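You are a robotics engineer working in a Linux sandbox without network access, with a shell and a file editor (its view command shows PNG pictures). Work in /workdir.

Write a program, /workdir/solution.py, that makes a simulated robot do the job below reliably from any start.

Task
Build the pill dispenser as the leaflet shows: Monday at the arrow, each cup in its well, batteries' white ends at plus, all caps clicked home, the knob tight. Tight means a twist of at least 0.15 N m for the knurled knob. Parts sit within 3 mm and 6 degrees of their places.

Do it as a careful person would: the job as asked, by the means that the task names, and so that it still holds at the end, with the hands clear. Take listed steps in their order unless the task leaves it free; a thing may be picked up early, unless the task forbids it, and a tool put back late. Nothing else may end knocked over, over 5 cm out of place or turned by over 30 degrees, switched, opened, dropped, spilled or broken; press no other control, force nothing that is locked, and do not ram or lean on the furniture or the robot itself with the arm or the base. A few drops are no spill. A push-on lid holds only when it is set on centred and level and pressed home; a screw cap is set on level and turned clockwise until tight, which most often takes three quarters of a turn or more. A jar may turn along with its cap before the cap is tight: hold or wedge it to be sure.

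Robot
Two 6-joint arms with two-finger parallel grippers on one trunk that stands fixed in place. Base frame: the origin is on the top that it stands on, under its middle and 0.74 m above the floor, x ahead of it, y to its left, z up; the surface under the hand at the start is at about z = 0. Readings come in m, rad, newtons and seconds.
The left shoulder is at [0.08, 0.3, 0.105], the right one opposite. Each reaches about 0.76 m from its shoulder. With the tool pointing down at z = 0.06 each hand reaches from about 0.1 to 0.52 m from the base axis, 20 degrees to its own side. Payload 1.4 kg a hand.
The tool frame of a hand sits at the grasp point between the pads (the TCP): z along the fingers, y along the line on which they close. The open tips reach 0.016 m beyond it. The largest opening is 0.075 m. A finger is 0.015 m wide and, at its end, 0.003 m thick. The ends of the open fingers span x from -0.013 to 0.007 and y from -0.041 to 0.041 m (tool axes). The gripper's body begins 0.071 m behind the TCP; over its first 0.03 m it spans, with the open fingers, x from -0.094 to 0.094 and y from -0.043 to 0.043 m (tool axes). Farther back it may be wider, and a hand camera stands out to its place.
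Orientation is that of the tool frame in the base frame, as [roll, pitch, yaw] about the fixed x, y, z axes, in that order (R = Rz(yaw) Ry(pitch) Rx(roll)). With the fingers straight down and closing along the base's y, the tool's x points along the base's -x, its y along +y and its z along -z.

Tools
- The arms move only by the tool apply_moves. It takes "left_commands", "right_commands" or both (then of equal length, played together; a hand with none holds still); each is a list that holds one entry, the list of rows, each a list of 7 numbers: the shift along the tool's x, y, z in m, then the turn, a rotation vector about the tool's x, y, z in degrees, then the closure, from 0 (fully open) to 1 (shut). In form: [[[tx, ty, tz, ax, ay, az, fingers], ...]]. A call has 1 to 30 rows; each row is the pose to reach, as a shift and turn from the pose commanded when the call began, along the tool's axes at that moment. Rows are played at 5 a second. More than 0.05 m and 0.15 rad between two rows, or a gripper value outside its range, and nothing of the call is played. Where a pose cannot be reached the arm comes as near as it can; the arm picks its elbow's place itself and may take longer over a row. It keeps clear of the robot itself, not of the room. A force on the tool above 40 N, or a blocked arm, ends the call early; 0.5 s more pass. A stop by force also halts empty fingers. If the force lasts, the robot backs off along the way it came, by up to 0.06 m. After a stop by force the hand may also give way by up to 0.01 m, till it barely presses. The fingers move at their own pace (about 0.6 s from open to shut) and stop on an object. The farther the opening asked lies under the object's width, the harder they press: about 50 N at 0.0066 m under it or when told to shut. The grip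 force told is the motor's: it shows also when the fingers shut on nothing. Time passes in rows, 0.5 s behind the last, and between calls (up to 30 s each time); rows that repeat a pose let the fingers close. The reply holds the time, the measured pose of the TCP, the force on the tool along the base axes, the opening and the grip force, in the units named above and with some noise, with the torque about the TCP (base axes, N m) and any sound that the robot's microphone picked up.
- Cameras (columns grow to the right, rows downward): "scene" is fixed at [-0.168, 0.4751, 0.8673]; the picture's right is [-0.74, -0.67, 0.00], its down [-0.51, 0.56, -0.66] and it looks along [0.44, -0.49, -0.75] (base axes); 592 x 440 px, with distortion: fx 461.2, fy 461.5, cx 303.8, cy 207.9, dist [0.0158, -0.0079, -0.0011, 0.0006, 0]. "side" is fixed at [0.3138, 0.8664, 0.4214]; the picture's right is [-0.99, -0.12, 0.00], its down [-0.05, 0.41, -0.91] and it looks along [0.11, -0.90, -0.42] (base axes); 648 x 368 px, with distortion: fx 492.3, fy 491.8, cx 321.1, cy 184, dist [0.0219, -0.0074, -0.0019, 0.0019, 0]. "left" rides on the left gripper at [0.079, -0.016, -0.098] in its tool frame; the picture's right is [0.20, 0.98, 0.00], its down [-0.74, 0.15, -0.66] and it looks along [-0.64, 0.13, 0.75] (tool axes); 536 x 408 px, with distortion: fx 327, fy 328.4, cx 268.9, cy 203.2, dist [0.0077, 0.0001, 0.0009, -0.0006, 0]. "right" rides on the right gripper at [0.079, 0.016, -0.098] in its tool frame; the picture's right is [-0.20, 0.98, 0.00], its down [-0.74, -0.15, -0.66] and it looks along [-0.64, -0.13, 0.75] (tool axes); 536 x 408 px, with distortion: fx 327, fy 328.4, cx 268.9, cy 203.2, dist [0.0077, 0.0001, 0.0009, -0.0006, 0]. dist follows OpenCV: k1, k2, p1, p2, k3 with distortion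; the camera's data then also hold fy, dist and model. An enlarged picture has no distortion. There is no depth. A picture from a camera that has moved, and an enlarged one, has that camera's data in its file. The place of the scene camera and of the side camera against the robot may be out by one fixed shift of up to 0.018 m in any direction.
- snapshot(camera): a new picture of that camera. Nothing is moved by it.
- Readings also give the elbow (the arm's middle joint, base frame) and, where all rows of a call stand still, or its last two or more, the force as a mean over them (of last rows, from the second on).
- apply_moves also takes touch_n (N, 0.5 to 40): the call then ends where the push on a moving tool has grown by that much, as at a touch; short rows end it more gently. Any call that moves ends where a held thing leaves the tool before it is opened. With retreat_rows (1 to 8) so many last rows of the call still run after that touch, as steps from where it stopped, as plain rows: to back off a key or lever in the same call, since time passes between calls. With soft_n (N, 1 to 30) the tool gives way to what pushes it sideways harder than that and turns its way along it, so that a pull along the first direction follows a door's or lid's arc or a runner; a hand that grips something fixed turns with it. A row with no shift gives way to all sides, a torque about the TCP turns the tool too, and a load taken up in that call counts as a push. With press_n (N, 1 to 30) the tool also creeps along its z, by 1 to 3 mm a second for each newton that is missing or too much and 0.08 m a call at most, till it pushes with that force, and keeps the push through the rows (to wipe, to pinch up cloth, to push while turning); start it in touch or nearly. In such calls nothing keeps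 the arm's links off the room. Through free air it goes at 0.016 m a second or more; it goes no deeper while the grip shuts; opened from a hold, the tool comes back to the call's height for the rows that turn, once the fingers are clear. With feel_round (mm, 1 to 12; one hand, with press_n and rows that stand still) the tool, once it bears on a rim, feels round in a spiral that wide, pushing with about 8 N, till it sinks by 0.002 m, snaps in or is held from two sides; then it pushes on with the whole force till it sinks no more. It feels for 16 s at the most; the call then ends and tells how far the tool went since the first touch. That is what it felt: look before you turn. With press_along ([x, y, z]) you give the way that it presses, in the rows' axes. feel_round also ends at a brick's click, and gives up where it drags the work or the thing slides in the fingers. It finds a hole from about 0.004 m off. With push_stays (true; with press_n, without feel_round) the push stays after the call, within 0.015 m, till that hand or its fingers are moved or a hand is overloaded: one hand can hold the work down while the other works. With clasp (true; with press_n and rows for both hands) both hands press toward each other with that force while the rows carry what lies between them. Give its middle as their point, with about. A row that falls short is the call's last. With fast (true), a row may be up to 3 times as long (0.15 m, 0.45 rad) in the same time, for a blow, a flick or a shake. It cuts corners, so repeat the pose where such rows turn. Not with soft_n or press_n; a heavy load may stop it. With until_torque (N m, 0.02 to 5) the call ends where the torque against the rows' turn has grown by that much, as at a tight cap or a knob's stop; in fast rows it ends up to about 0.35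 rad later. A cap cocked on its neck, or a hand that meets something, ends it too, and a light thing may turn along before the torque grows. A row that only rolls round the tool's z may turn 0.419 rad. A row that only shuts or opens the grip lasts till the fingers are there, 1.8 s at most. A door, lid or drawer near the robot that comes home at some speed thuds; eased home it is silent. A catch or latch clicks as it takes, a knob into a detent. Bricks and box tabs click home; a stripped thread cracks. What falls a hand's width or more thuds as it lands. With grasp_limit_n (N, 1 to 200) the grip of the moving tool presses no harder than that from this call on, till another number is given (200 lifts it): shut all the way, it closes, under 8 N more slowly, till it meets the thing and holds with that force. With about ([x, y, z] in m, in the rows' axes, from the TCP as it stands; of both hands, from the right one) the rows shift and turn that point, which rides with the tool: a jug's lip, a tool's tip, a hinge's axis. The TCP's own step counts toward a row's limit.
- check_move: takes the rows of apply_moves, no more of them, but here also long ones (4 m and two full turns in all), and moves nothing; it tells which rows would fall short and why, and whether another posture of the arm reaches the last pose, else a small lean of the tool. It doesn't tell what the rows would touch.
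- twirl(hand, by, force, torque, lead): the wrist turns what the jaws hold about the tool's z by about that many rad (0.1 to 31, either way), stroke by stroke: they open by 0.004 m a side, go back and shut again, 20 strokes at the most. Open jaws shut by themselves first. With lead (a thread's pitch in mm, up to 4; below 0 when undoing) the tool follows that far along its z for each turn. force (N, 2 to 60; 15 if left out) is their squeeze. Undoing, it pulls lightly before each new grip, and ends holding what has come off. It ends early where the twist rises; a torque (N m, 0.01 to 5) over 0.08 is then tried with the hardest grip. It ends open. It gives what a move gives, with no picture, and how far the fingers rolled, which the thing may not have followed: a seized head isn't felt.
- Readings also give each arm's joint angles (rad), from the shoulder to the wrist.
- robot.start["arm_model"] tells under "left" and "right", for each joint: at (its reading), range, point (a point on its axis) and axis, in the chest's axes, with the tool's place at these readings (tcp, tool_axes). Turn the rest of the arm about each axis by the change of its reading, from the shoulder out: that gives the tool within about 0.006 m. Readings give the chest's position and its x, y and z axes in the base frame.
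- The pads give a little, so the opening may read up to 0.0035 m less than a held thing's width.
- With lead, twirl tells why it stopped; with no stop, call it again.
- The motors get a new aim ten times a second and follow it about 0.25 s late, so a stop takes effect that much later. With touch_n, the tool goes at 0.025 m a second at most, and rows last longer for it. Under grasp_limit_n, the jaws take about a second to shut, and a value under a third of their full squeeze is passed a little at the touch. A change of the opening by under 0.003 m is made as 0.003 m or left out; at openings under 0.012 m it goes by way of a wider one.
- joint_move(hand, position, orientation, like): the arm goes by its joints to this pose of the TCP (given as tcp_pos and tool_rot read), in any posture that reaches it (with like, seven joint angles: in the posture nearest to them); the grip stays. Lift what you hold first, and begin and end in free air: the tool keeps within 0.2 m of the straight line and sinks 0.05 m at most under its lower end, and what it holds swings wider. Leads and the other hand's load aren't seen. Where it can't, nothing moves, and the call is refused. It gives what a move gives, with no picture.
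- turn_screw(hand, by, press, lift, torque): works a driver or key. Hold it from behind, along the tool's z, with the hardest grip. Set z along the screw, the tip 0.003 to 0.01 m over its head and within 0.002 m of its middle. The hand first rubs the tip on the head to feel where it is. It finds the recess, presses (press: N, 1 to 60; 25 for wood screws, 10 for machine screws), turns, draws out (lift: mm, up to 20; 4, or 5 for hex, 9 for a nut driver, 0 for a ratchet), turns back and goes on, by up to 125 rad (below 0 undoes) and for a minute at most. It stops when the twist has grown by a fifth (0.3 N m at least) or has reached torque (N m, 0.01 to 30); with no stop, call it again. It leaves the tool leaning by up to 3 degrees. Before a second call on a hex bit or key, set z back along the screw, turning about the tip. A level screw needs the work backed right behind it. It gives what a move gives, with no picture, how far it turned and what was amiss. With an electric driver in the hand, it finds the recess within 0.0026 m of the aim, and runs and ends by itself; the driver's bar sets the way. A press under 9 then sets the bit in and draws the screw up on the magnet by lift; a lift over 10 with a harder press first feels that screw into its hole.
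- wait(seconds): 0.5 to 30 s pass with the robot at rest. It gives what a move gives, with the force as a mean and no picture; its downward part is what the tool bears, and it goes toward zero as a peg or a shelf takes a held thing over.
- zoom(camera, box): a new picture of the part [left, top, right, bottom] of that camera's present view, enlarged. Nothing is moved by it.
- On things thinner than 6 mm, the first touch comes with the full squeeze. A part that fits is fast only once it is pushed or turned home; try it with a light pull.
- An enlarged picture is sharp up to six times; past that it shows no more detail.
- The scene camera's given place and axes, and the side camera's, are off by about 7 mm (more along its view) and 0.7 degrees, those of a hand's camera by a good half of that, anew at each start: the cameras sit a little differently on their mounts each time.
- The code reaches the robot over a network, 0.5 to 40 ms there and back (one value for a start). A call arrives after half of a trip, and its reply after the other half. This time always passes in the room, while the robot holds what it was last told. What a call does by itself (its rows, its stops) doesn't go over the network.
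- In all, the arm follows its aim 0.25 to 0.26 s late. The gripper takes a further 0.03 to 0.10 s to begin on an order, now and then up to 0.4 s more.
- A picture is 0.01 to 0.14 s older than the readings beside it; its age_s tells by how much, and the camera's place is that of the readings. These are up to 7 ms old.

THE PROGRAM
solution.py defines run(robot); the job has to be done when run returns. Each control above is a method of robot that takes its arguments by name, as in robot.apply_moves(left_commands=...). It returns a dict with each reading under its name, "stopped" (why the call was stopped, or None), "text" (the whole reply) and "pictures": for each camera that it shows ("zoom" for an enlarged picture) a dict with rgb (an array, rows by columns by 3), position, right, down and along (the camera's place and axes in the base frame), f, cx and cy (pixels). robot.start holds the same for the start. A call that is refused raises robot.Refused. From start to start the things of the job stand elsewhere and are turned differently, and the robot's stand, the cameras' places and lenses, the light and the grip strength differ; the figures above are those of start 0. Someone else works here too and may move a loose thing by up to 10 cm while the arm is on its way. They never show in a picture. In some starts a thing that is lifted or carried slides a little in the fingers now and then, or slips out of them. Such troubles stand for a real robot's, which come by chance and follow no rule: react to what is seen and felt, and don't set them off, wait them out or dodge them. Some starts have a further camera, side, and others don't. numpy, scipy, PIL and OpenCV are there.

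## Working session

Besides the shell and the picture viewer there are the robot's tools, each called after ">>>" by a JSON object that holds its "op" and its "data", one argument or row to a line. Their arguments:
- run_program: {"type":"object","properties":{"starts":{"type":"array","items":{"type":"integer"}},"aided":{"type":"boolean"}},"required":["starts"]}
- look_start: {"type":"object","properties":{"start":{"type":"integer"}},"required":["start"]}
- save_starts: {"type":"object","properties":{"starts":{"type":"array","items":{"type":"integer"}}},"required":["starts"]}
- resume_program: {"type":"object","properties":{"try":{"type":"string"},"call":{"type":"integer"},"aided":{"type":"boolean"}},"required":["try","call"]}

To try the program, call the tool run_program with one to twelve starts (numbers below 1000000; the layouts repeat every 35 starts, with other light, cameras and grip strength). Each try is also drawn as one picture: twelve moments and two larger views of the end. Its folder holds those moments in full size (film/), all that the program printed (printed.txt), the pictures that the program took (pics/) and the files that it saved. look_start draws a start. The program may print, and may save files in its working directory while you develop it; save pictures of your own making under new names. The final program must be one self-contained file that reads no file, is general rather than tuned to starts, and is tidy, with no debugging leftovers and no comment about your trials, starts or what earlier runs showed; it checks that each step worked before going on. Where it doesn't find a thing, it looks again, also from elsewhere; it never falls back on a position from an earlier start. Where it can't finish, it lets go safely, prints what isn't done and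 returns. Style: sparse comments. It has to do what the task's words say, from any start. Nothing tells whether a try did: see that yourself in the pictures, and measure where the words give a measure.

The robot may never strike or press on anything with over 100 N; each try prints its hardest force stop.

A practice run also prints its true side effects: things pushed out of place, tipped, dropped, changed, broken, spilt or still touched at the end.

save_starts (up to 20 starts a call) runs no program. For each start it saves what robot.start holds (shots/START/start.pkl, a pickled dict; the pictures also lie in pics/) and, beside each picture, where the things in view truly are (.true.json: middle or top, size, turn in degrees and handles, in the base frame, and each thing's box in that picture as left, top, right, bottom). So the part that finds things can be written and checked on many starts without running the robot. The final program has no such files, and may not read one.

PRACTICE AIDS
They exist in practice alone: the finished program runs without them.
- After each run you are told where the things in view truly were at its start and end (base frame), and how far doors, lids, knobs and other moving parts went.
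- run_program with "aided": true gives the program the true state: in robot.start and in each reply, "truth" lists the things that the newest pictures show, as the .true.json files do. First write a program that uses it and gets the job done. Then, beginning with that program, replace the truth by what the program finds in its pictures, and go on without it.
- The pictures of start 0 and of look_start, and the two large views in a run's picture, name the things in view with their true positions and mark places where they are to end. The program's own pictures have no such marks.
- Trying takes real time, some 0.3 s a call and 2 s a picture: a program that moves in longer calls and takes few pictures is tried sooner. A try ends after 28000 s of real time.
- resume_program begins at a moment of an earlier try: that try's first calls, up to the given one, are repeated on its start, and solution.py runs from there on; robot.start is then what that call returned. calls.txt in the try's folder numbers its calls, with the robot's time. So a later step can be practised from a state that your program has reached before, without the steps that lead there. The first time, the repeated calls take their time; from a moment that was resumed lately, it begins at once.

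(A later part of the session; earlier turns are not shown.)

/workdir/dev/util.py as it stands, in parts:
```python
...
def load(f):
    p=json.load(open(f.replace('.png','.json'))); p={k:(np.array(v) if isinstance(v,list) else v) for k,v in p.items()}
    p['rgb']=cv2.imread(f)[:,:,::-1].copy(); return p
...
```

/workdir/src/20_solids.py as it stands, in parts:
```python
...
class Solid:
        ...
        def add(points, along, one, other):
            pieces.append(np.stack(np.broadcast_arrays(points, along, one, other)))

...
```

```bash
cd /workdir && cat dev/build.sh dev/hooks.py dev/trace.py dev/x5.py dev/x8.py dev/lib.py dev/fake.py dev/vdata.py dev/pack.py; ls runs shots | head -80
```

```text
#!/bin/bash
cd /workdir; (for f in src/*.py; do cat $f; done; for f in "$@"; do cat dev/$f.py; done) > solution.py; python -c "compile(open('/workdir/solution.py').read(),'s','exec')"


# ================= DEV HOOKS
import pickle, time, os, sys, traceback
np.set_printoptions(precision=2, suppress=True, linewidth=200)
exec(open('/workdir/dev/truthmap.py').read())


class Spy:
    def __init__(s, robot):
        s.robot, s.start, s.Refused, s.n, s.truth, s.last, s.texts = robot, robot.start, robot.Refused, 0, robot.start.get('truth', []), robot.start, []
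    def __getattr__(s, name):
        f = getattr(s.robot, name)
        def call(**k):
            s.n += 1
            r = f(**k)
            if r.get('truth') and r.get('pictures'): s.truth = r['truth']
            if 't' in r: s.last = r
            extra = [l for l in r['text'].split('\n') if not any(l.startswith(p) for p in ('t:', 'left_', 'right_', 'chest', 'pictur', 'Pictur')) and 'joints allow' not in l]
            if name not in ('zoom', 'snapshot') and any(e.strip() for e in extra): log('   [%d %s] %s' % (s.n, name, ' | '.join(e for e in extra if e.strip())[:400]))
            return r
        return call

LOG = open('log.txt', 'w')
def log(*a):
    print(*a, file=LOG, flush=True)

def true_of(job, part):
    c = [truth_pose(t) for p, t in truth_parts(job, job.robot.truth) if p.name == part.name]
    held = [a for a in job.arms if a.load is part]
    at = held[0].pose @ held[0].grip if held else part.pose
    return min(c, key=lambda T: norm(T[:3, 3] - at[:3, 3])) if c else None

def fmt(step): return '[%5.1f %5.1f %5.1f | %4.1f %4.1f %5.1f]' % (*(step[:3] / MM), *(step[3:] / DEG))

def draw(view, fits):
    im = view.rgb[:, :, ::-1].copy()
    cs, _ = cv2.findContours(view.hidden, cv2.RETR_LIST, cv2.CHAIN_APPROX_SIMPLE); cv2.drawContours(im, cs, -1, (255, 128, 0), 1)
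    for f in fits:
        for e in f.edges:
            if e.view is not view: continue
            for p, k in zip(view.pixel(apply(f.T, e.local)), e.misses(f.T, 1.5)[1]):
                cv2.circle(im, tuple(np.round(p * 16).astype(int)), 16, (0, 255, 0) if k > 0.4 else (255, 0, 255), -1, cv2.LINE_AA, 4)
    return im

def dump(job, name):
    st = dict(n=job.robot.n, sightings=job.sightings, marks=job.marks, bench=job.bench, fixtures=[(s.__dict__) for s in job.fixtures],
              parts=[(p.place, p.home) for p in [job.base] + job.parts],
              arms=[{k: (job.parts.index(v) if isinstance(v, Part) else v) for k, v in a.__dict__.items() if k not in ('robot', 'finger_views')} for a in job.arms])
    pickle.dump(st, open('state_%s.pkl' % name, 'wb')); log('== state', name, 'call', job.robot.n, 't %.0f' % job.robot.last['t'])

def undump(job, path):
    st = pickle.load(open(path, 'rb')); job.bench = st['bench']; job.sightings, job.marks = st['sightings'], st['marks']; job.robot.n = st['n']
    for d in st['fixtures']:
        s = Solid.__new__(Solid); s.__dict__.update(d); job.fixtures.append(s)
    for p, (a, b) in zip([job.base] + job.parts, st['parts']): p.place, p.home = a, b
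    for a, d in zip(job.arms, st['arms']):
        a.__dict__.update(d); a.load = None if a.load is None else job.parts[a.load]

def stub_survey(job):
    set_truth(job, job.robot.truth)
    v = View(job.robot.start['pictures']['scene'])
    job.bench = flat(0.53, slide(v, LEAFLET, [flat(0.53, job.base.pose[1, 3])], 0.1)[0][1][1, 3])

T0 = time.time(); FITS = []
def force(job, arm): return np.array(job.robot.last[arm.hand + '_force'])
def wrap_method(cls, name, after=None, before=None):
    f = getattr(cls, name)
    def g(self, *a, **k):
        if before: before(self, *a, **k)
        r = f(self, *a, **k)
        if after: after(self, r, *a, **k)
        return r
    setattr(cls, name, g)

def snap(job, views, fit, tag):
    for v, k in zip(views, 'abcdefgh'): cv2.imwrite('fit_%03d%s_%s.jpg' % (job.robot.n, k, tag.replace(' ', '')), draw(v, [fit]))

def true_rel(job, part):
    a, b = true_of(job, part), true_of(job, part.host)
    return '' if a is None or b is None else 'TRUE ' + fmt(between(part.seat, inv(b) @ a))

def pack(v): return dict(pic={**v.picture, 'rgb': cv2.imencode('.jpg', v.rgb, [cv2.IMWRITE_JPEG_QUALITY, 96])[1]}, T=v.T, hand=v.hand, hidden=np.packbits(v.hidden))
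def record(job, kind, arm, views, part, args, fit):
    with open('fits.pkl', 'ab') as f:
        pickle.dump(dict(kind=kind, n=job.robot.n, views=[pack(v) for v in views], part=([job.base] + job.parts).index(part) if part in [job.base] + job.parts else part.name, args=args, T=fit.T, score=fit.score,
                         places=[(p.place, p.home) for p in [job.base] + job.parts], load=None if arm.load is None else job.parts.index(arm.load), grip=arm.grip), f)

def t_refit(job, fit, arm, views, part, guess, *a):
    log('  %d refit %s %.2f n %d' % (job.robot.n, part.name, fit.score, fit.count), fmt(between(guess, fit.T))); snap(job, views, fit, part.name)
    record(job, 'refit', arm, views, part, (guess,) + a, fit)
def t_grip(job, fit, arm, views, *a):
    log('  %d grip %.2f n %d' % (job.robot.n, fit.score, fit.count), fmt(between(arm.grip, inv(views[0].hand) @ fit.T)), 'gap %.1f' % (arm.gap / MM)); snap(job, views, fit, 'held')
    record(job, 'grip', arm, views, arm.load, a, fit)
wrap_method(Watcher, 'refit', t_refit); wrap_method(Watcher, 'refit_grip', t_grip)
wrap_method(Planner, 'next_move', lambda job, r, part: log('##', part.name, r[0].hand, 'tilt %.0f' % (np.arcsin(-r[1][2, 0]) / DEG), 'final', r[3], 'call', job.robot.n, 't %.0f real %.0f cpu %.0f' % (job.robot.last['t'], time.time() - T0, time.process_time())))
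wrap_method(Job, 'take', lambda job, r, arm, part, G: log('  took: gap %.1f' % (arm.gap / MM), 'grip vs plan', fmt(between(inv(G), arm.grip))))
wrap_method(Job, 'sight_seat', lambda job, r, arm, *a: log('    seen rel', fmt(between(np.eye(4), inv(r) @ arm.pose @ arm.grip)), true_rel(job, arm.load)))
wrap_method(Job, 'lower', lambda job, r, arm, T, h, free=False: log('  %d lower %s' % (job.robot.n, r), 'to %.1f' % (h[-1] / MM), fmt(between(T, arm.pose)), force(job, arm)))
_push = Arm.push
def push(arm, F):
    p = arm.pose; _push(arm, F); log('  push', F, fmt(between(p, arm.pose)))
Arm.push = push

def run(robot):
    robot = Spy(robot); job = Job(robot)
    if RESUME: undump(job, RESUME); [a.take(robot.start) for a in job.arms]
    else:
        stub_survey(job); true = job.base.pose
        for arm in job.arms: job.calibrate(arm, job.base, 6)
        log('mark error', fmt(between(true, job.base.pose)), job.misfit, len(job.marks))
        dump(job, 'cal')
    for k, part in enumerate(job.parts):
        if part.home or k not in WHICH: continue
        robot.zoom(camera='scene', box=[0, 0, 592, 440] if 0 else [0, 0, *robot.start['pictures']['scene']['rgb'].shape[1::-1]] if not RESUME else [0, 0, 400, 300])
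        for p, t in truth_parts(job, robot.truth):
            if not p.home and p.name != 'battery' and (p.place is None or norm((p.place - truth_pose(t))[:2, 3]) > 0.012):
                log('!! moved', p.name); p.place = truth_pose(t)
        arm, seat = job.fit_in(part)
        view = arm.view(part.hull(part.pose, 0.02))
        fit = job.refit(arm, [view], part, seat, 1.5, 2 if part.turns else 0.01)
        log('  done', true_rel(job, part)); dump(job, str(k))
RESUME = None; WHICH = [0, 1, 2, 3, 4, 5, 12, 13]

def run(robot):
    robot = Spy(robot); job = Job(robot); set_truth(job, robot.truth); true = job.base.pose; V = []
    y = pickle.load(open('/workdir/dev/benches.pkl', 'rb'))[int(os.getcwd().split('start')[-1]) % 35]
    job.bench = flat(0.473 if int(os.getcwd().split('start')[-1]) % 35 in (15, 18) else 0.523, np.round((y + 0.01) / 0.05) * 0.05 - 0.01)
    for p in job.parts: p.place = None
    _view = Arm.view
    def view(arm, *a):
        v = _view(arm, *a); V.append((stage, job.arms.index(arm), v.q, pack(v), [a.q for a in job.arms])); return v
    Arm.view = view; stage = 'cal'
    for arm in job.arms: job.calibrate(arm, job.base, 6)
    log('mark error', fmt(between(true, job.base.pose)), job.misfit, len(job.marks)); dump(job, 'cal')
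    job.give_way(job.arms[0]); job.give_way(job.arms[1])
    w, h = robot.start['pictures']['scene']['rgb'].shape[1::-1]
    for box in [(0, 0, w, h)] + [(int(a * w), int(b * h), int((a + 0.4) * w), int((b + 0.4) * h)) for a in (0, 0.3, 0.6) for b in (0, 0.3, 0.6)]:
        v = View(robot.zoom(camera='scene', box=list(box))['pictures']['zoom']); v.hand = None; V.append(('scene', None, None, pack(v), [a.q for a in job.arms]))
    stage = 'sweep'; c = job.table()
    try:
        for arm, v in job.sweep(c, np.ones(len(c))): pass
    except Trouble as e: log(e)
    pickle.dump(V, open('V.pkl', 'wb')); log(len(V), robot.last['t'], time.time() - T0)
import sys,os; sys.path.insert(0,'/workdir/dev')
import pickle,glob,json,time
for f in sorted(glob.glob('/workdir/src/*.py')): exec(compile(open(f).read(),f,'exec'))
np.set_printoptions(precision=3,suppress=True,linewidth=200)
from mont import mont
from util import load,rect
def draw(view,fits,scale=1):
    im=cv2.resize(view.rgb[:,:,::-1],None,fx=scale,fy=scale,interpolation=cv2.INTER_CUBIC).copy()
    cs,_=cv2.findContours(cv2.resize(view.hidden,None,fx=scale,fy=scale,interpolation=cv2.INTER_NEAREST),cv2.RETR_LIST,cv2.CHAIN_APPROX_SIMPLE); cv2.drawContours(im,cs,-1,(255,128,0),1)
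    for f in fits:
        for e in f.edges:
            if e.view is not view: continue
            w=e.misses(f.T,1.5)[1]
            for p,k in zip(view.pixel(apply(f.T,e.local)),w):
                cv2.circle(im,tuple(np.round(((p+0.5)*scale-0.5)*16).astype(int)),16,(0,255,0) if k>0.4 else (255,0,255),-1,cv2.LINE_AA,4)
    return im
FING=np.array([(x,y,z) for xs,ys,z in (((-9,5),(-0.5,4),17),((-30,11),(-0.5,12),-20),((-75,17),(-0.5,33),-62)) for x in xs for y in ys])*MM
def cover_fingers(view,hand,gap,pad=2.5*MM):
    for s in (-1,1):
        pts=(FING+[0,gap/2,0])*[1,s,1]
        for a,b in ((0,8),(4,12)):
            cv2.fillConvexPoly(view.hidden,cv2.convexHull(np.round(view.pixel(apply(hand,pts[a:b]))).astype(np.int32)),1)
    body=[(x*MM,y*MM,z*MM) for x in(-95,8) for y in(-70,70) for z in(-58,-75)]
    cv2.fillConvexPoly(view.hidden,cv2.convexHull(np.round(view.pixel(apply(hand,body))).astype(np.int32)),1)
    k=int(pad*view.f/0.13)*2+1
    view.hidden=cv2.dilate(view.hidden,np.ones((k,k),np.uint8))
def dimfit(model,P,shots,free,prior=3.0,iters=4,spread=[.02]*3+[.06]*3,reach=6,verbose=True):
    """shots: dicts with views,guess,T"""
    P=dict(P); P0=dict(P)
    for it in range(iters):
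        S=model(P); H=np.eye(len(free))/prior**2*1e-6*1e6; g=np.array([(P0[k]-P[k]) for k in free])/prior**2; sc=[]
        Sd=[model({**P,k:P[k]+1e-4}) for k in free]
        for sh in shots:
            sp=sh.get('spread',spread); ar=sh.get('around',())
            f=Fit(sh["views"],S,sh["guess"],np.diag(sp)**2,reach=reach,start=sh['T'],around=ar); sh['T']=f.T; sh['fit']=f; sc.append(f.score)
            if f.score<0.3: continue
            A=[];M=[];W=[]
            for e in f.edges:
                v=e.view; e.measure(5); miss,w,sl=e.misses(f.T,3.0 if it<iters-2 else 1.5)
                pts=apply(f.T,e.local); D=np.zeros((len(e),len(free)))
                for k in np.unique(e.owner):
                    so=S[k]; ST=f.T@so.T; dist=v.depth(ST[:3,3]+ST[:3,2]*so.z.mean()); spc=6*dist/v.f
                    r0=apply(ST,so.rims(apply(inv(ST),v.eye),spc)[1]); m=np.flatnonzero(e.owner==k)
                    near=np.argmin(((pts[m,None]-r0[None])**2).sum(2),1)
                    for j,Sj in enumerate(Sd):
                        s2=Sj[k]
                        if np.array_equal(s2.T,so.T) and np.array_equal(s2.z,so.z) and s2.radius==so.radius and s2.bore==so.bore and s2.fillet==so.fillet and np.array_equal(s2.outline,so.outline): continue
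                        ST2=f.T@s2.T; r1=apply(ST2,s2.rims(apply(inv(ST2),v.eye),spc)[1])
                        if len(r1)==len(r0): D[m,j]=((r1-r0)[near]*sl[m,:3]).sum(1)/1e-4
                A.append(np.c_[sl,D]);M.append(miss);W.append(w)
            A,M,W=map(np.concatenate,(A,M,W)); N=(A.T*W/5)@A; b=(A.T*W/5)@M
            pr=np.diag(np.asarray(sp,float)**-2); N[:6,:6]+=pr; b[:6]+=pr@between(f.T,sh['guess'])
            K=N[6:,:6]@np.linalg.inv(N[:6,:6]); H+=N[6:,6:]-K@N[:6,6:]; g+=b[6:]-K@b[:6]
        d=np.linalg.solve(H,g)
        for k,x in zip(free,d): P[k]+=x*(1.5 if it<iters-2 else 1)
        if verbose: print(it,'score %.3f min %.2f'%(np.mean(sc),np.min(sc)),'maxstep %.2f'%np.abs(d).max(),flush=True)
    sd=np.sqrt(np.diag(np.linalg.inv(H)))
    print(', '.join('%s=%.2f'%(k,P[k])+('(%.1f)'%s if s>0.15 else '') for k,s in zip(free,sd)))
    return P
def mount_of(pic,T,gap):
    v=View(pic); v.T=inv(T)@v.T; S=finger_model(gap)
    C=np.diag([.003]*3+[.005]*3)**2; f=Fit([v],S,np.eye(4),C,reach=24); f=Fit([v],S,np.eye(4),C,reach=8,start=f.T)
    return f.T
def shots_of(word,runs=(19,17)):
    out=[]
    for run in runs:
        D=pickle.load(open(f'/workdir/runs/007_start{run}/log.pkl','rb'))
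        for l in D['log']:
            if word in l['thing']['name']:
                vs=[View(p) for p in l['pics']]
                for v in vs: cover_fingers(v,l['T'],0.075,6*MM)
                t=l['thing']; out.append(dict(views=vs,thing=t,run=run,h=l['h'],hand=l['T']))
    return out
def truth_of(s):
    out={}
    for cam in ('scene','side','left','right'):
        tr=json.load(open(f'/workdir/shots/{s}/pics/000_{cam}.true.json'))
        tr=tr if isinstance(tr,list) else tr.get('things',tr)
        for t in tr: out[(t['name'],tuple(t['centre']))]=t
    return list(out.values())
def start_of(s): return pickle.load(open(f'/workdir/shots/{s}/start.pkl','rb'))
def unpack(d):
    v=View({**d['pic'],'rgb':cv2.imdecode(d['pic']['rgb'],1)},d['T']); v.hand=d['hand']; v.hidden=np.unpackbits(d['hidden'])[:v.hidden.size].reshape(v.hidden.shape); return v
def wire(view,solids,im=None,col=(0,255,255)):
    im=view.rgb[:,:,::-1].copy() if im is None else im
    for s in solids:
        c=apply(s.T,s.corners); n=len(c)//2
        for i in range(n):
            for a,b in ((i,(i+1)%n),(n+i,n+(i+1)%n))+(((i,n+i),) if n<10 or i%4==0 else ()):
                p=np.linspace(c[a],c[b],40); p=p[view.depth(p)>0.03]
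                if len(p)>1: cv2.polylines(im,[np.clip(view.pixel(p),-5000,5000).round().astype(np.int32)],False,col,1,cv2.LINE_AA)
    return im
"""Kinematic stand-in: checks grips, views and routes on all layouts."""
exec(open('/workdir/dev/lib.py').read())
exec(open('/workdir/dev/truthmap.py').read())
BEN=pickle.load(open('/workdir/dev/benches.pkl','rb'))
class R: pass
class FFit:
    def __init__(s,T): s.T,s.score,s.count=T,0.9,100
class FView: pass
def fplay(arm,path,gap=None,**o):
    arm.rows=getattr(arm,'rows',0)+len(path); arm.calls=getattr(arm,'calls',0)+1
    arm.q=np.array(path[-1]); arm.command=arm.reading=skeleton(arm.side,arm.q)[1]; arm.cut_short=False
    if gap is not None: arm.gap=gap if gap>0 else arm.expect
def fview(arm,points=None):
    v=FView(); v.hand=arm.pose; v.picture=None; return v
Arm.play=fplay; Arm.view=fview; Arm.find_fingers=lambda a,p:None; Arm.view_of=lambda a,p:fview(a); Arm.push=lambda a,f:setattr(a,'clicks',a.clicks+1)
class Fake(Job):
    def refit(s,arm,views,part,guess,*a): arm.expect=part.width-MM; return FFit(guess)
    def refit_grip(s,arm,views,*a): return FFit(arm.pose@arm.grip)
    def relocate(s,arm,view,part,reach): return FFit(part.pose)
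    def note(s,*a): return True
    def screw(s,*a): pass
    def height_over(s,*a): return 0
def make(s,cls=None):
    r=R(); r.start=start_of(s); P=(cls or Fake)(r); set_truth(P,truth_of(s))
    for a in P.arms: a.lag=a.lag*0
    P.bench=flat(0.473 if s in(15,18) else 0.523,np.round((BEN[s]+0.01)/0.05)*0.05-0.01)
    for p in P.parts:
        if p.place is None:
            c=[flat(x,P.bench[1,3]+y) for x,y in((0.5,0.42),(0.42,0.42),(0.4,0.35),(0.3,0.3))] if p.name=='knob' else [flat(0.45,P.bench[1,3]-0.17,0,0.012)]
            p.place=max(c,key=lambda T:distance_to(P.obstacles(),T[None,:3,3],0.06)[0])
    return P
if __name__=='__main__':
  import traceback
  for s in map(int,sys.argv[1:]) if len(sys.argv)>1 else range(35):
    P=make(s); out=[]; t0=time.time()
    def attempt(name,f):
        try: f()
        except Trouble as e:
            tb=[x.name for x in traceback.extract_tb(sys.exc_info()[2])][2:]
            out.append('%s: %s %s'%(name,e,'>'.join(tb)))
            pickle.dump((s,[(a.q,a.gap,None if a.load is None else P.parts.index(a.load),a.grip) for a in P.arms],[(p.place,p.home) for p in P.parts],getattr(P,'last_route',None)),open('/tmp/fail_%d_%s.pkl'%(s,name.replace(' ','')),'wb'))
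            for a in P.arms:
                a.load=None; fplay(a,[a.joints_for(P.rest_pose(a))])
    _route=P.route
    def route(arm,goal,gap,*a): P.last_route=(P.arms.index(arm),goal,gap); return _route(arm,goal,gap,*a)
    P.route=route
    for a in P.arms: attempt('cal'+a.hand[0],lambda:P.calibrate(a,P.base,6))
    for p in P.parts:
        attempt(p.name[:7],lambda:P.fit_in(p)); p.place,p.home=p.seat,True
    print(s,'%.0fs'%(time.time()-t0),'rows',sum(a.rows for a in P.arms),'calls',sum(a.calls for a in P.arms),'; '.join(out),flush=True)
__name__='x'
_b=Arm_play=None
exec(open('/workdir/dev/fake.py').read())
def load_views(s,run=17):
    P=make(s); st=pickle.load(open(f'/workdir/runs/{run:03d}_start{s}/state_cal.pkl','rb'))
    for a,d in zip(P.arms,st['arms']): a.__dict__.update(d)
    P.base.place=st['parts'][0][0]; out=[]
    for stage,k,q,d,qs in pickle.load(open(f'/workdir/runs/{run:03d}_start{s}/V.pkl','rb')):
        v=unpack(d); v.stage,v.k,v.q,v.qs=stage,k,q,qs
        if k is not None: a=P.arms[k]; v.hand=a.pose_at(q); v.T=v.hand@a.mount()
        out.append(v)
    return P,out
def fit_bench(P,V):
    V=[v for v in V if v.k is not None and len(Edges(v,LEAFLET,P.bench))>25]; T=P.bench; D=leeway(T,T,[20,20,.5],[.05,.05,2])
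    for r in (24,16,8): T=Fit(V,LEAFLET,P.bench,D,reach=r,start=T).T
    P.bench=levelled(T)
T0 = time.time()
def pack(v): return dict(pic={**v.picture, 'rgb': cv2.imencode('.jpg', v.rgb, [cv2.IMWRITE_JPEG_QUALITY, 96])[1]}, T=v.T, hand=v.hand, hidden=np.packbits(v.hidden))
runs:
003_start24
004_start24
005_start24
006_start12
006_start2
006_start24
006_start5
007_start17
007_start19
008_start12
008_start24
009_start12
010_start12
010_start24
011_start12
011_start24
012_start12
013_start24
013_start47
014_start12
014_start24
015_start26
016_start12
017_start11
017_start18
017_start19
017_start26
017_start3
017_start4
017_start7
017_start9

shots:
0
1
10
11
12
13
14
15
16
17
18
19
2
20
21
22
23
24
25
26
27
28
29
3
30
31
32
33
34
4
5
6
7
8
9
```

View /workdir/start0/pics/000_scene.png

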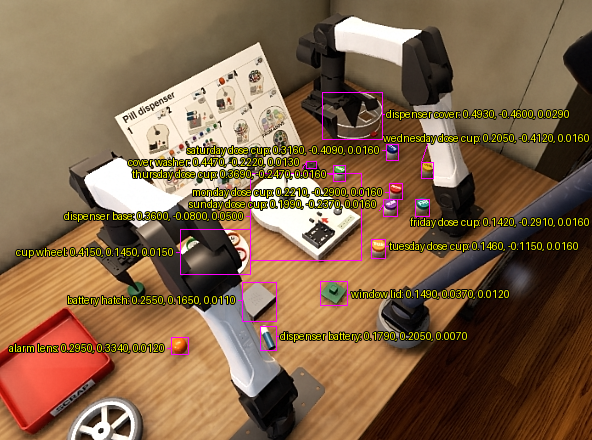

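```bash
cd /workdir && cat dev/truthmap.py; ls runs/016_start12 runs/014_start12 | head -60; cat runs/016_start12/log.txt | head -40; ls v | wc -l; ls v | grep -i leaf; python - <<'E'
import json
for s in (0,12):
  seen=set()
  for cam in ('scene','side','left','right'):
    tr=json.load(open(f'/workdir/shots/{s}/pics/000_{cam}.true.json'))
    tr=tr if isinstance(tr,list) else tr.get('things',tr)
    for t in tr:
        if t['name'] not in seen and any(w in t['name'] for w in ('knob','washer','cover','base')): seen.add(t['name']); print(t)
E
```

```text
def truth_pose(t):
    n=t['name']; c=t['centre']; z=t['foot_top_z'][0]; T=flat(c[0],c[1],(t['yaw']+90)*DEG,z)
    if n=='dispenser base': T=T@shift(0.04)
    if n=='dispenser cover': T=T@shift(0.0065)
    return T
def truth_parts(P,tr):
    out=[]; bats=[p for p in P.parts if p.name=='battery']
    for t in tr:
        n=t['name']
        if n=='dispenser base': out.append((P.base,t))
        elif n=='dispenser battery':
            if bats: out.append((bats.pop(0),t))
        else:
            n={'dispenser cover':'cover','cover washer':'washer','knurled knob':'knob'}.get(n,n).replace(' dose','')
            out+=[(p,t) for p in P.parts if p.name.lower()==n]
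    return out
def set_truth(P,tr):
    for p,t in truth_parts(P,tr): p.place=truth_pose(t)
runs/014_start12:
calls.txt
film
film.png
fit_031a_battery.jpg
fit_039a_battery.jpg
fit_043a_base.jpg
fit_043a_held.jpg
fit_043b_base.jpg
fit_050a_base.jpg
fit_050a_held.jpg
fit_050b_base.jpg
fit_062a_battery.jpg
fit_065a_battery.jpg
fit_073a_battery.jpg
fit_077a_base.jpg
fit_077a_held.jpg
fit_077b_base.jpg
fit_084a_base.jpg
fit_084a_held.jpg
fit_084b_base.jpg
fit_096a_battery.jpg
fit_099a_alarmlens.jpg
fit_107a_alarmlens.jpg
fit_111a_base.jpg
fit_111a_held.jpg
fit_111b_base.jpg
fit_119a_base.jpg
fit_119a_held.jpg
fit_119b_base.jpg
fit_135a_alarmlens.jpg
fit_138a_batteryhatch.jpg
fit_145a_batteryhatch.jpg
fit_149a_base.jpg
fit_149a_held.jpg
fit_149b_base.jpg
fit_156a_base.jpg
fit_156a_held.jpg
fit_156b_base.jpg
fit_176a_batteryhatch.jpg
fit_179a_cupwheel.jpg
fit_186a_cupwheel.jpg
fit_189a_base.jpg
fit_189a_held.jpg
fit_195a_base.jpg
fit_195a_held.jpg
fit_210a_cupwheel.jpg
fit_213a_Wednesdaycup.jpg
fit_220a_Wednesdaycup.jpg
fit_224a_cupwheel.jpg
fit_224a_held.jpg
fit_224b_cupwheel.jpg
fit_231a_cupwheel.jpg
fit_231a_held.jpg
fit_231b_cupwheel.jpg
fit_243a_cupwheel.jpg
fit_243a_held.jpg
fit_243b_cupwheel.jpg
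fit_254a_Wednesdaycup.jpg
fit_258a_cover.jpg
left hand would fall short: row 20, 21, 22, 23, 24, 25, 26, 27, 28, 29 (row 20: the arm would meet the robot's body; short by 0.007 m and 0.0 rad; no clear posture reaches the last pose from here) [ 34.  34.  34.  34.  34.  34.  34.  34.  34.  34.  34.  34.  34.  29.  24.  19.  14.   9.   4.  -1.  -6. -11. -15. -20. -24. -28. -33. -36.]
left hand would fall short: row 2, 3, 4, 5, 6, 7, 8, 9, 24, 25, 26, 27, 28, 29 (row 2: the arm would meet the robot's body; short by 0.027 m and 0.105 rad; no clear posture reaches the last pose from here) [  7.  11.  16.  20.  23.  27.  29.  31.  33.  34.  34.  34.  32.  27.  23.  18.  14.  10.   5.   1.  -3.  -6. -10. -13. -18. -22. -26. -31.]
left hand would fall short: row 10, 11, 12, 13, 14, 15, 16, 17, 18, 19, 20, 21, 22, 23, 24, 25, 26, 27, 28, 29 (row 10: the arm would meet the robot's body; short by 0.003 m and 0.0 rad; no clear posture reaches the last pose from here) [ 34.  34.  34.  34.  34.  31.  26.  22.  18.  13.   8.   4.   3.   2.   1.   1.   1.   1.  -3.  -8. -12. -17. -21. -25. -29. -32. -36. -38.]
left hand would fall short: row 19, 20, 21, 22, 23, 24, 25, 26, 27, 28, 29 (row 19: the arm would meet the robot's body; short by 0.005 m and 0.0 rad; no clear posture reaches the last pose from here) [ 34.  34.  34.  34.  34.  34.  34.  31.  28.  26.  23.  21.  18.  16.  14.  11.   5.   0.  -5. -10. -14. -19. -23. -26. -28. -28. -28. -28.]
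left hand would fall short: row 2, 3, 4, 5, 6, 7, 8, 9, 10, 11, 12, 13, 14, 15, 16, 17, 18, 19, 20, 21, 22, 23, 24, 25, 26, 27, 28, 29 (row 2: the arm would meet the robot's body; short by 0.074 m and 2.374 rad; no clear posture reaches the last pose from here) [ 12.  12.  12.  13.  13.  17.  20.  24.  28.  30.  28.  26.  24.  21.  17.  14.  11.   7.   2.  -3.  -8. -13. -18. -18. -21. -26. -31. -35.]
left hand would fall short: row 21, 22, 23, 24, 25, 26, 27, 28, 29 (row 21: the arm would meet the robot's body; short by 0.003 m and 0.0 rad; no clear posture reaches the last pose from here) [ 34.  34.  34.  34.  34.  34.  34.  34.  34.  33.  28.  23.  19.  14.  10.   6.   2.  -1.  -5. -11. -16. -20. -20. -23. -29. -34. -36. -38.]
left hand would fall short: row 2, 3, 4, 5, 6, 7, 8, 9, 10, 11, 12, 13, 14, 15, 16, 17, 18, 19, 20, 21, 22, 23, 24, 25, 26, 27, 28, 29 (row 2: the arm would meet the robot's body; short by 0.112 m and 0.506 rad; no clear posture reaches the last pose from here) [  4.   6.   7.   9.  11.  14.  16.  19.  15.  12.   9.   6.   2.  -2.  -6. -11. -15. -20. -21. -21. -24. -29. -33. -33. -35. -39. -43. -47.]
5
{'name': 'dispenser base', 'centre': [0.36, -0.08, 0.05], 'size': [0.184, 0.264, 0.1], 'yaw': -90.0, 'tilt': 0, 'foot_top_z': [0.0, 0.1], 'box': [250, 173, 361, 260]}
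{'name': 'dispenser cover', 'centre': [0.493, -0.46, 0.029], 'size': [0.174, 0.187, 0.058], 'yaw': -97.0, 'tilt': 0, 'foot_top_z': [0.0, 0.058], 'box': [322, 92, 382, 139]}
{'name': 'cover washer', 'centre': [0.447, -0.222, 0.013], 'size': [0.026, 0.026, 0.002], 'yaw': -119.0, 'tilt': 0, 'foot_top_z': [0.012, 0.014], 'box': [306, 161, 316, 168]}
{'name': 'dispenser base', 'centre': [0.36, 0.12, 0.05], 'size': [0.184, 0.264, 0.1], 'yaw': -90.0, 'tilt': 0, 'foot_top_z': [0.0, 0.1], 'box': [233, 154, 352, 260]}
{'name': 'dispenser cover', 'centre': [0.467, -0.248, 0.029], 'size': [0.174, 0.187, 0.058], 'yaw': -21.0, 'tilt': 0, 'foot_top_z': [0.0, 0.058], 'box': [430, 206, 513, 288]}
{'name': 'cover washer', 'centre': [0.444, -0.064, 0.013], 'size': [0.026, 0.026, 0.002], 'yaw': -88.0, 'tilt': 0, 'foot_top_z': [0.012, 0.014], 'box': [386, 210, 398, 221]}
```

```bash
cd /workdir && ls v; tail -30 runs/014_start12/log.txt; tail -5 runs/014_start12/printed.txt; python - <<'E'
import json
for s in range(35):
  for cam in ('scene','side','left','right'):
    tr=json.load(open(f'/workdir/shots/{s}/pics/000_{cam}.true.json'))
    tr=tr if isinstance(tr,list) else tr.get('things',tr)
    for t in tr:
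        if 'knob' in t['name']: print(s,t)
E
```

```text
a.png
b.png
m1.png
m2.png
m3.png
  206 lower False to -5.7 [  0.5   1.2  -0.6 | -0.1 -0.1   0.2] [-0.2 -0.5  4.4]
  210 refit cup wheel 0.80 n 400 [  0.6   1.3  -0.4 | -0.2  0.2   0.0]
  done TRUE [  0.0   0.0   0.6 |  0.0  0.0   1.0]
== state 4 call 210 t 233
## Wednesday cup left tilt 12 final True call 211 t 233 real 345 cpu 16
  213 refit Wednesday cup 0.58 n 166 [  2.6  -4.0   1.0 | -0.1  0.0   0.0]
  218 lower True to 0.0 [ -0.4  -0.6   0.7 | -0.2 -0.2   0.0] [ 0.9 -0.4  2.9]
  220 refit Wednesday cup 0.37 n 147 [ -0.3   0.1   0.9 | -0.2  0.0  -0.0]
  took: gap 29.3 grip vs plan [  0.8  -0.3  -1.4 |  0.4  0.0   0.2]
  224 grip 0.44 n 86 [ -0.0  -0.0  -0.0 |  0.0 -0.1  -0.0] gap 29.3
  224 refit cup wheel 0.81 n 625 [  0.7   0.2  -0.3 | -0.3  0.5   0.2]
    seen rel [  0.3  -3.3  64.3 |  0.7  0.5  -0.7] TRUE [ -4.4   0.5  64.8 | -0.0 -0.0 -101.0]
  229 lower True to 13.0 [ -1.3   0.1  14.4 | -0.1  0.3  -0.1] [-1.6  0.6  0. ]
  231 grip 0.43 n 110 [  0.0  -0.0  -0.2 |  0.1 -0.1  -0.0] gap 29.3
  231 refit cup wheel 0.73 n 681 [  0.1   0.5   0.0 | -0.3  0.5   0.0]
    seen rel [  0.2  -1.3  14.3 | -0.2 -0.2  -0.0] TRUE [ -1.4   0.5  14.8 | -0.0 -0.0 -100.0]
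  237 lower False to -4.5 [  1.4  -0.3   8.8 | -0.1 -0.2   0.0] [ 6.7 -4.9  2.3]
  241 lower True to 13.0 [  0.5   0.1  13.6 |  0.0 -0.2   0.1] [ 7.  -3.5  2.1]
  243 grip 0.46 n 109 [ -0.1   0.0  -0.0 |  0.0 -0.2  -0.0] gap 29.3
  243 refit cup wheel 0.74 n 682 [ -0.2  -0.3   0.0 | -0.3  0.4   0.0]
    seen rel [ -0.7   1.1  13.6 |  0.2 -0.0   0.1] TRUE [  0.6   0.5  13.8 | -0.0 -0.0 -100.0]
  250 lower True to -4.5 [  0.6   0.6  -1.5 | -0.1 -0.1   0.1] [ 2.3 -3.   4.4]
  254 refit Wednesday cup 0.76 n 117 [  0.1  -0.3  -0.5 |  0.0  0.0  -0.0]
  done TRUE [ -0.4   1.5  -0.2 | -0.0 -0.0 -100.0]
== state 5 call 254 t 270
## cover right tilt 44 final True call 255 t 270 real 401 cpu 18
  258 refit cover 0.53 n 419 [ -0.9  -2.3  -1.7 | -0.0 -0.2  -2.9]
  263 lower True to 0.0 [  0.6  -0.1   0.8 | -0.0 -0.2  -0.3] [ 2.7 -1.   0.2]
  265 refit cover 0.45 n 604 [  0.5   2.3  -0.6 | -0.3  0.1   1.2]
  took: gap 28.1 grip vs plan [ -0.7   0.0   2.6 | -0.7  0.4  -0.8]
    for corner in self.route(arm, arm.joints_for(T), max(arm.gap, gap or 0)):
                  ~~~~~~~~~~^^^^^^^^^^^^^^^^^^^^^^^^^^^^^^^^^^^^^^^^^^^^^^^^
  File "solution.py", line 929, in route
    raise Trouble('no clear way')
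<run_path>.Trouble: no clear way
19 {'name': 'knurled knob', 'centre': [0.398, 0.556, 0.01], 'size': [0.034, 0.034, 0.02], 'yaw': 15.0, 'tilt': 0, 'foot_top_z': [0.0, 0.02], 'box': [154, 299, 167, 311]}
19 {'name': 'knurled knob', 'centre': [0.398, 0.556, 0.01], 'size': [0.034, 0.034, 0.02], 'yaw': 15.0, 'tilt': 0, 'foot_top_z': [0.0, 0.02], 'box': [158, 257, 173, 270]}
19 {'name': 'knurled knob', 'centre': [0.398, 0.556, 0.01], 'size': [0.034, 0.034, 0.02], 'yaw': 15.0, 'tilt': 0, 'foot_top_z': [0.0, 0.02]}
19 {'name': 'knurled knob', 'centre': [0.398, 0.556, 0.01], 'size': [0.034, 0.034, 0.02], 'yaw': 15.0, 'tilt': 0, 'foot_top_z': [0.0, 0.02]}
25 {'name': 'knurled knob', 'centre': [0.546, 0.441, 0.01], 'size': [0.034, 0.034, 0.02], 'yaw': 30.0, 'tilt': 0, 'foot_top_z': [0.0, 0.02], 'box': [126, 288, 142, 304]}
25 {'name': 'knurled knob', 'centre': [0.546, 0.441, 0.01], 'size': [0.034, 0.034, 0.02], 'yaw': 30.0, 'tilt': 0, 'foot_top_z': [0.0, 0.02], 'box': [208, 219, 218, 228]}
25 {'name': 'knurled knob', 'centre': [0.546, 0.441, 0.01], 'size': [0.034, 0.034, 0.02], 'yaw': 30.0, 'tilt': 0, 'foot_top_z': [0.0, 0.02]}
25 {'name': 'knurled knob', 'centre': [0.546, 0.441, 0.01], 'size': [0.034, 0.034, 0.02], 'yaw': 30.0, 'tilt': 0, 'foot_top_z': [0.0, 0.02]}
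```

```bash
cd /workdir && cat dev/t1.py dev/t2.py; cat dev/benches.py; python -c "
import pickle;print(pickle.load(open('dev/benches.pkl','rb')))"; python - <<'E'
import pickle
st=pickle.load(open('/workdir/shots/0/start.pkl','rb'))
print(st.keys()); print({k:(v if k!='rgb' else v.shape) for k,v in st['pictures']['scene'].items()})
E
```

```text
import pickle,numpy as np
from scipy.optimize import least_squares
exec(open('/workdir/dev/base0.py').read())
D=pickle.load(open('/workdir/dev/armerr.pkl','rb'))
def betw(A,B): return np.r_[B[:3,3]-A[:3,3],rotvec(B[:3,:3]@A[:3,:3].T)]
def heights(h,q):
    th, ph = q[1] + q[2] - np.pi / 2, q[1] + q[2] + q[3] - np.pi
    z1=0.264*np.cos(q[1]); z2=z1-FORE*np.sin(th-FORE_UP); z3=z2-0.074*np.cos(ph)
    T=forward(h,q); zh=(T@[-0.03,0,-0.11,1])[2]-0.105
    return 0.8*z1/2+0.9*z1+0.5*(z1+z2)/2+0.4*z2+0.4*z3+0.9*zh
def grav(h,q): return np.array([(heights(h,q+1e-6*np.eye(6)[i])-heights(h,q))/1e-6 for i in range(6)])*9.81
W=np.r_[[1000]*3,[57.3*2.5]*3]
PR=dict(off=np.full(6,0.06),comp=np.full(4,0.02),camt=np.full(3,0.001),camr=np.full(3,0.005),toolt=np.full(3,0.03),toolr=np.full(3,0.1),baset=np.full(3,0.03),baser=np.full(3,0.03),gain=np.full(6,.03),ws=np.full(3,0.03),wr=np.full(3,.1))
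for run,rows in D.items():
    h=rows[0]['h']
    Q=np.array([inverse(h,r['T']) for r in rows]); G=np.array([grav(h,q) for q in Q])
    print(run,h,'q read vs ik',np.abs(Q-[r['q'] for r in rows]).max())
    def test(names):
        def un(x):
            P={k:np.zeros(len(v)) for k,v in PR.items()}; i=0
            for n in names: P[n]=x[i:i+len(PR[n])]; i+=len(PR[n])
            return P
        pr=np.concatenate([PR[n] for n in names])
        def res(x):
            P=un(x); out=[]
            for r,q,g in zip(rows,Q,G):
                T=forward(h,q+P['off']+np.r_[0,P['comp']*g[1:5],0]+P['gain']*(q-Q.mean(0)))@frame(turn(P['camr']+P['toolr']),P['camt']+P['toolt'])
                o=frame(p=[0.06,0.3*SIDE[h],0]); T=o@frame(turn(P['baser']),P['baset'])@inv(o)@T
                T[:3,:3]=turn(P['wr'])@T[:3,:3]
                out.append(betw(T,r['true'])*W/0.5)
            return np.r_[np.ravel(out),x/pr]
        s=least_squares(res,np.zeros(len(pr)),x_scale=pr); r=s.fun[:len(rows)*6].reshape(-1,6)*0.5/W*np.r_[[1000]*3,[57.3]*3]
        print('  res',np.sqrt((r**2).mean(0)).round(2),' '.join('%s=%s'%(n,(un(s.x)[n]*(1000 if n[-1]=='t' else 57.3)).round(1)) for n in names))
    for n in ('off comp camt camr','off comp toolt camr','off comp toolt toolr','off comp camt camr baset','off comp camt camr baset baser','off comp toolt toolr baset baser'): test(n.split())
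import pickle,glob,numpy as np,collections,sys
R=[r for f in glob.glob('/tmp/rows_%s_*.pkl'%sys.argv[1]) for r in pickle.load(open(f,'rb'))]
for n in sorted({r['name'] for r in R}):
    rs=[r for r in R if r['name']==n]; good=[r for r in rs if r['near']==n and r['d']<0.018 or n=='knob' and r['d']>0.04 and r['score']>0.3]; bad=[r for r in rs if not any(r is g for g in good)]
    best=collections.defaultdict(float)
    for r in good: best[r['s']]=max(best[r['s']],r['score'])
    print('%-14s'%n,'good',len(good),np.percentile([r['score'] for r in good],[10,50]).round(2),'d',(np.percentile([r['d'] for r in good],[50,90])*1000).round(),'best',np.round(sorted(best.values()),2),'| bad',' '.join('%s:%.2f(%d.%d)'%(r['near'][:5] if r['d']<0.03 else '-',r['score'],r['s'],r['i']) for r in sorted(bad,key=lambda r:-r['score'])[:4]))
exec(open('/workdir/dev/lib.py').read())
exec(open('/workdir/dev/truthmap.py').read())
class R: pass
out={}
for s in range(35):
    r=R(); r.start=start_of(s); P=Planner(r); tr=truth_of(s); set_truth(P,tr)
    v=View(r.start['pictures']['scene']); b=P.base.pose
    sc,T=slide(v,LEAFLET,[flat(0.53,b[1,3])],0.1)[0]
    # correct the scene camera's error by the base as it sees it
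    f=slide(v,P.base.solids,[b],0.06)[0]
    d=(f[1]-b)[:2,3]
    w=[p for p in P.parts if p.name=='washer'][0]
    print(s,'base',b[:2,3],'leaflet',T[:2,3],'%.2f'%sc,'cam err',d,'%.2f'%f[0],'corrected',T[:2,3]-d,'rel',T[1,3]-d[1]-b[1,3], 'missing',[p.name for p in P.parts if p.place is None])
    out[s]=T[1,3]-d[1]
pickle.dump(out,open('dev/benches.pkl','wb'))
{0: np.float64(-0.0636322268794002), 1: np.float64(0.12974962015987646), 2: np.float64(0.13950398988293738), 3: np.float64(-0.3596626905678601), 4: np.float64(0.13808701535490034), 5: np.float64(-0.22472473609102903), 6: np.float64(-0.055753946058506865), 7: np.float64(0.134451042966302), 8: np.float64(0.14819018104729698), 9: np.float64(-0.05106096988511728), 10: np.float64(0.04040976969484056), 11: np.float64(-0.3588001568008243), 12: np.float64(0.151044617076203), 13: np.float64(-0.06848629483866962), 14: np.float64(-0.16087700664038038), 15: np.float64(-0.3131249639544309), 16: np.float64(0.040399961234332454), 17: np.float64(-0.16437161516401108), 18: np.float64(-0.1140410344087538), 19: np.float64(0.1386585751715108), 20: np.float64(-0.011465315844406652), 21: np.float64(-0.1618845813150013), 22: np.float64(-0.05712309839614614), 23: np.float64(-0.06515605222156637), 24: np.float64(-0.16054188069136277), 25: np.float64(0.1460598963689766), 26: np.float64(-0.17256652887623794), 27: np.float64(0.04001711409070278), 28: np.float64(0.1392218971799963), 29: np.float64(-0.06992225015121076), 30: np.float64(-0.1518770559955277), 31: np.float64(0.04131174258405445), 32: np.float64(0.04967954501781917), 33: np.float64(-0.25265844678519594), 34: np.float64(0.08580690236548574)}
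dict_keys(['stopped', 'text', 't', 'left_tcp_pos', 'left_tool_rot', 'left_force', 'left_torque', 'left_finger_gap', 'left_gripper_force', 'left_joint angles', 'left_elbow', 'right_tcp_pos', 'right_tool_rot', 'right_force', 'right_torque', 'right_finger_gap', 'right_gripper_force', 'right_joint angles', 'right_elbow', 'chest position', 'chest axes', 'pictures', 'arm_model'])
{'position': array([-0.168 ,  0.4751,  0.8673]), 'right': array([-0.7386, -0.6741,  0.    ]), 'down': array([-0.508 ,  0.5566, -0.6574]), 'along': array([ 0.4431, -0.4855, -0.7536]), 'f': 461.2, 'cx': 303.8, 'cy': 207.9, 'fy': 461.5, 'dist': array([ 0.0158, -0.0079, -0.0011,  0.0006,  0.    ]), 'model': 'radial', 'age_s': 0.079, 'rgb': (440, 592, 3)}
```

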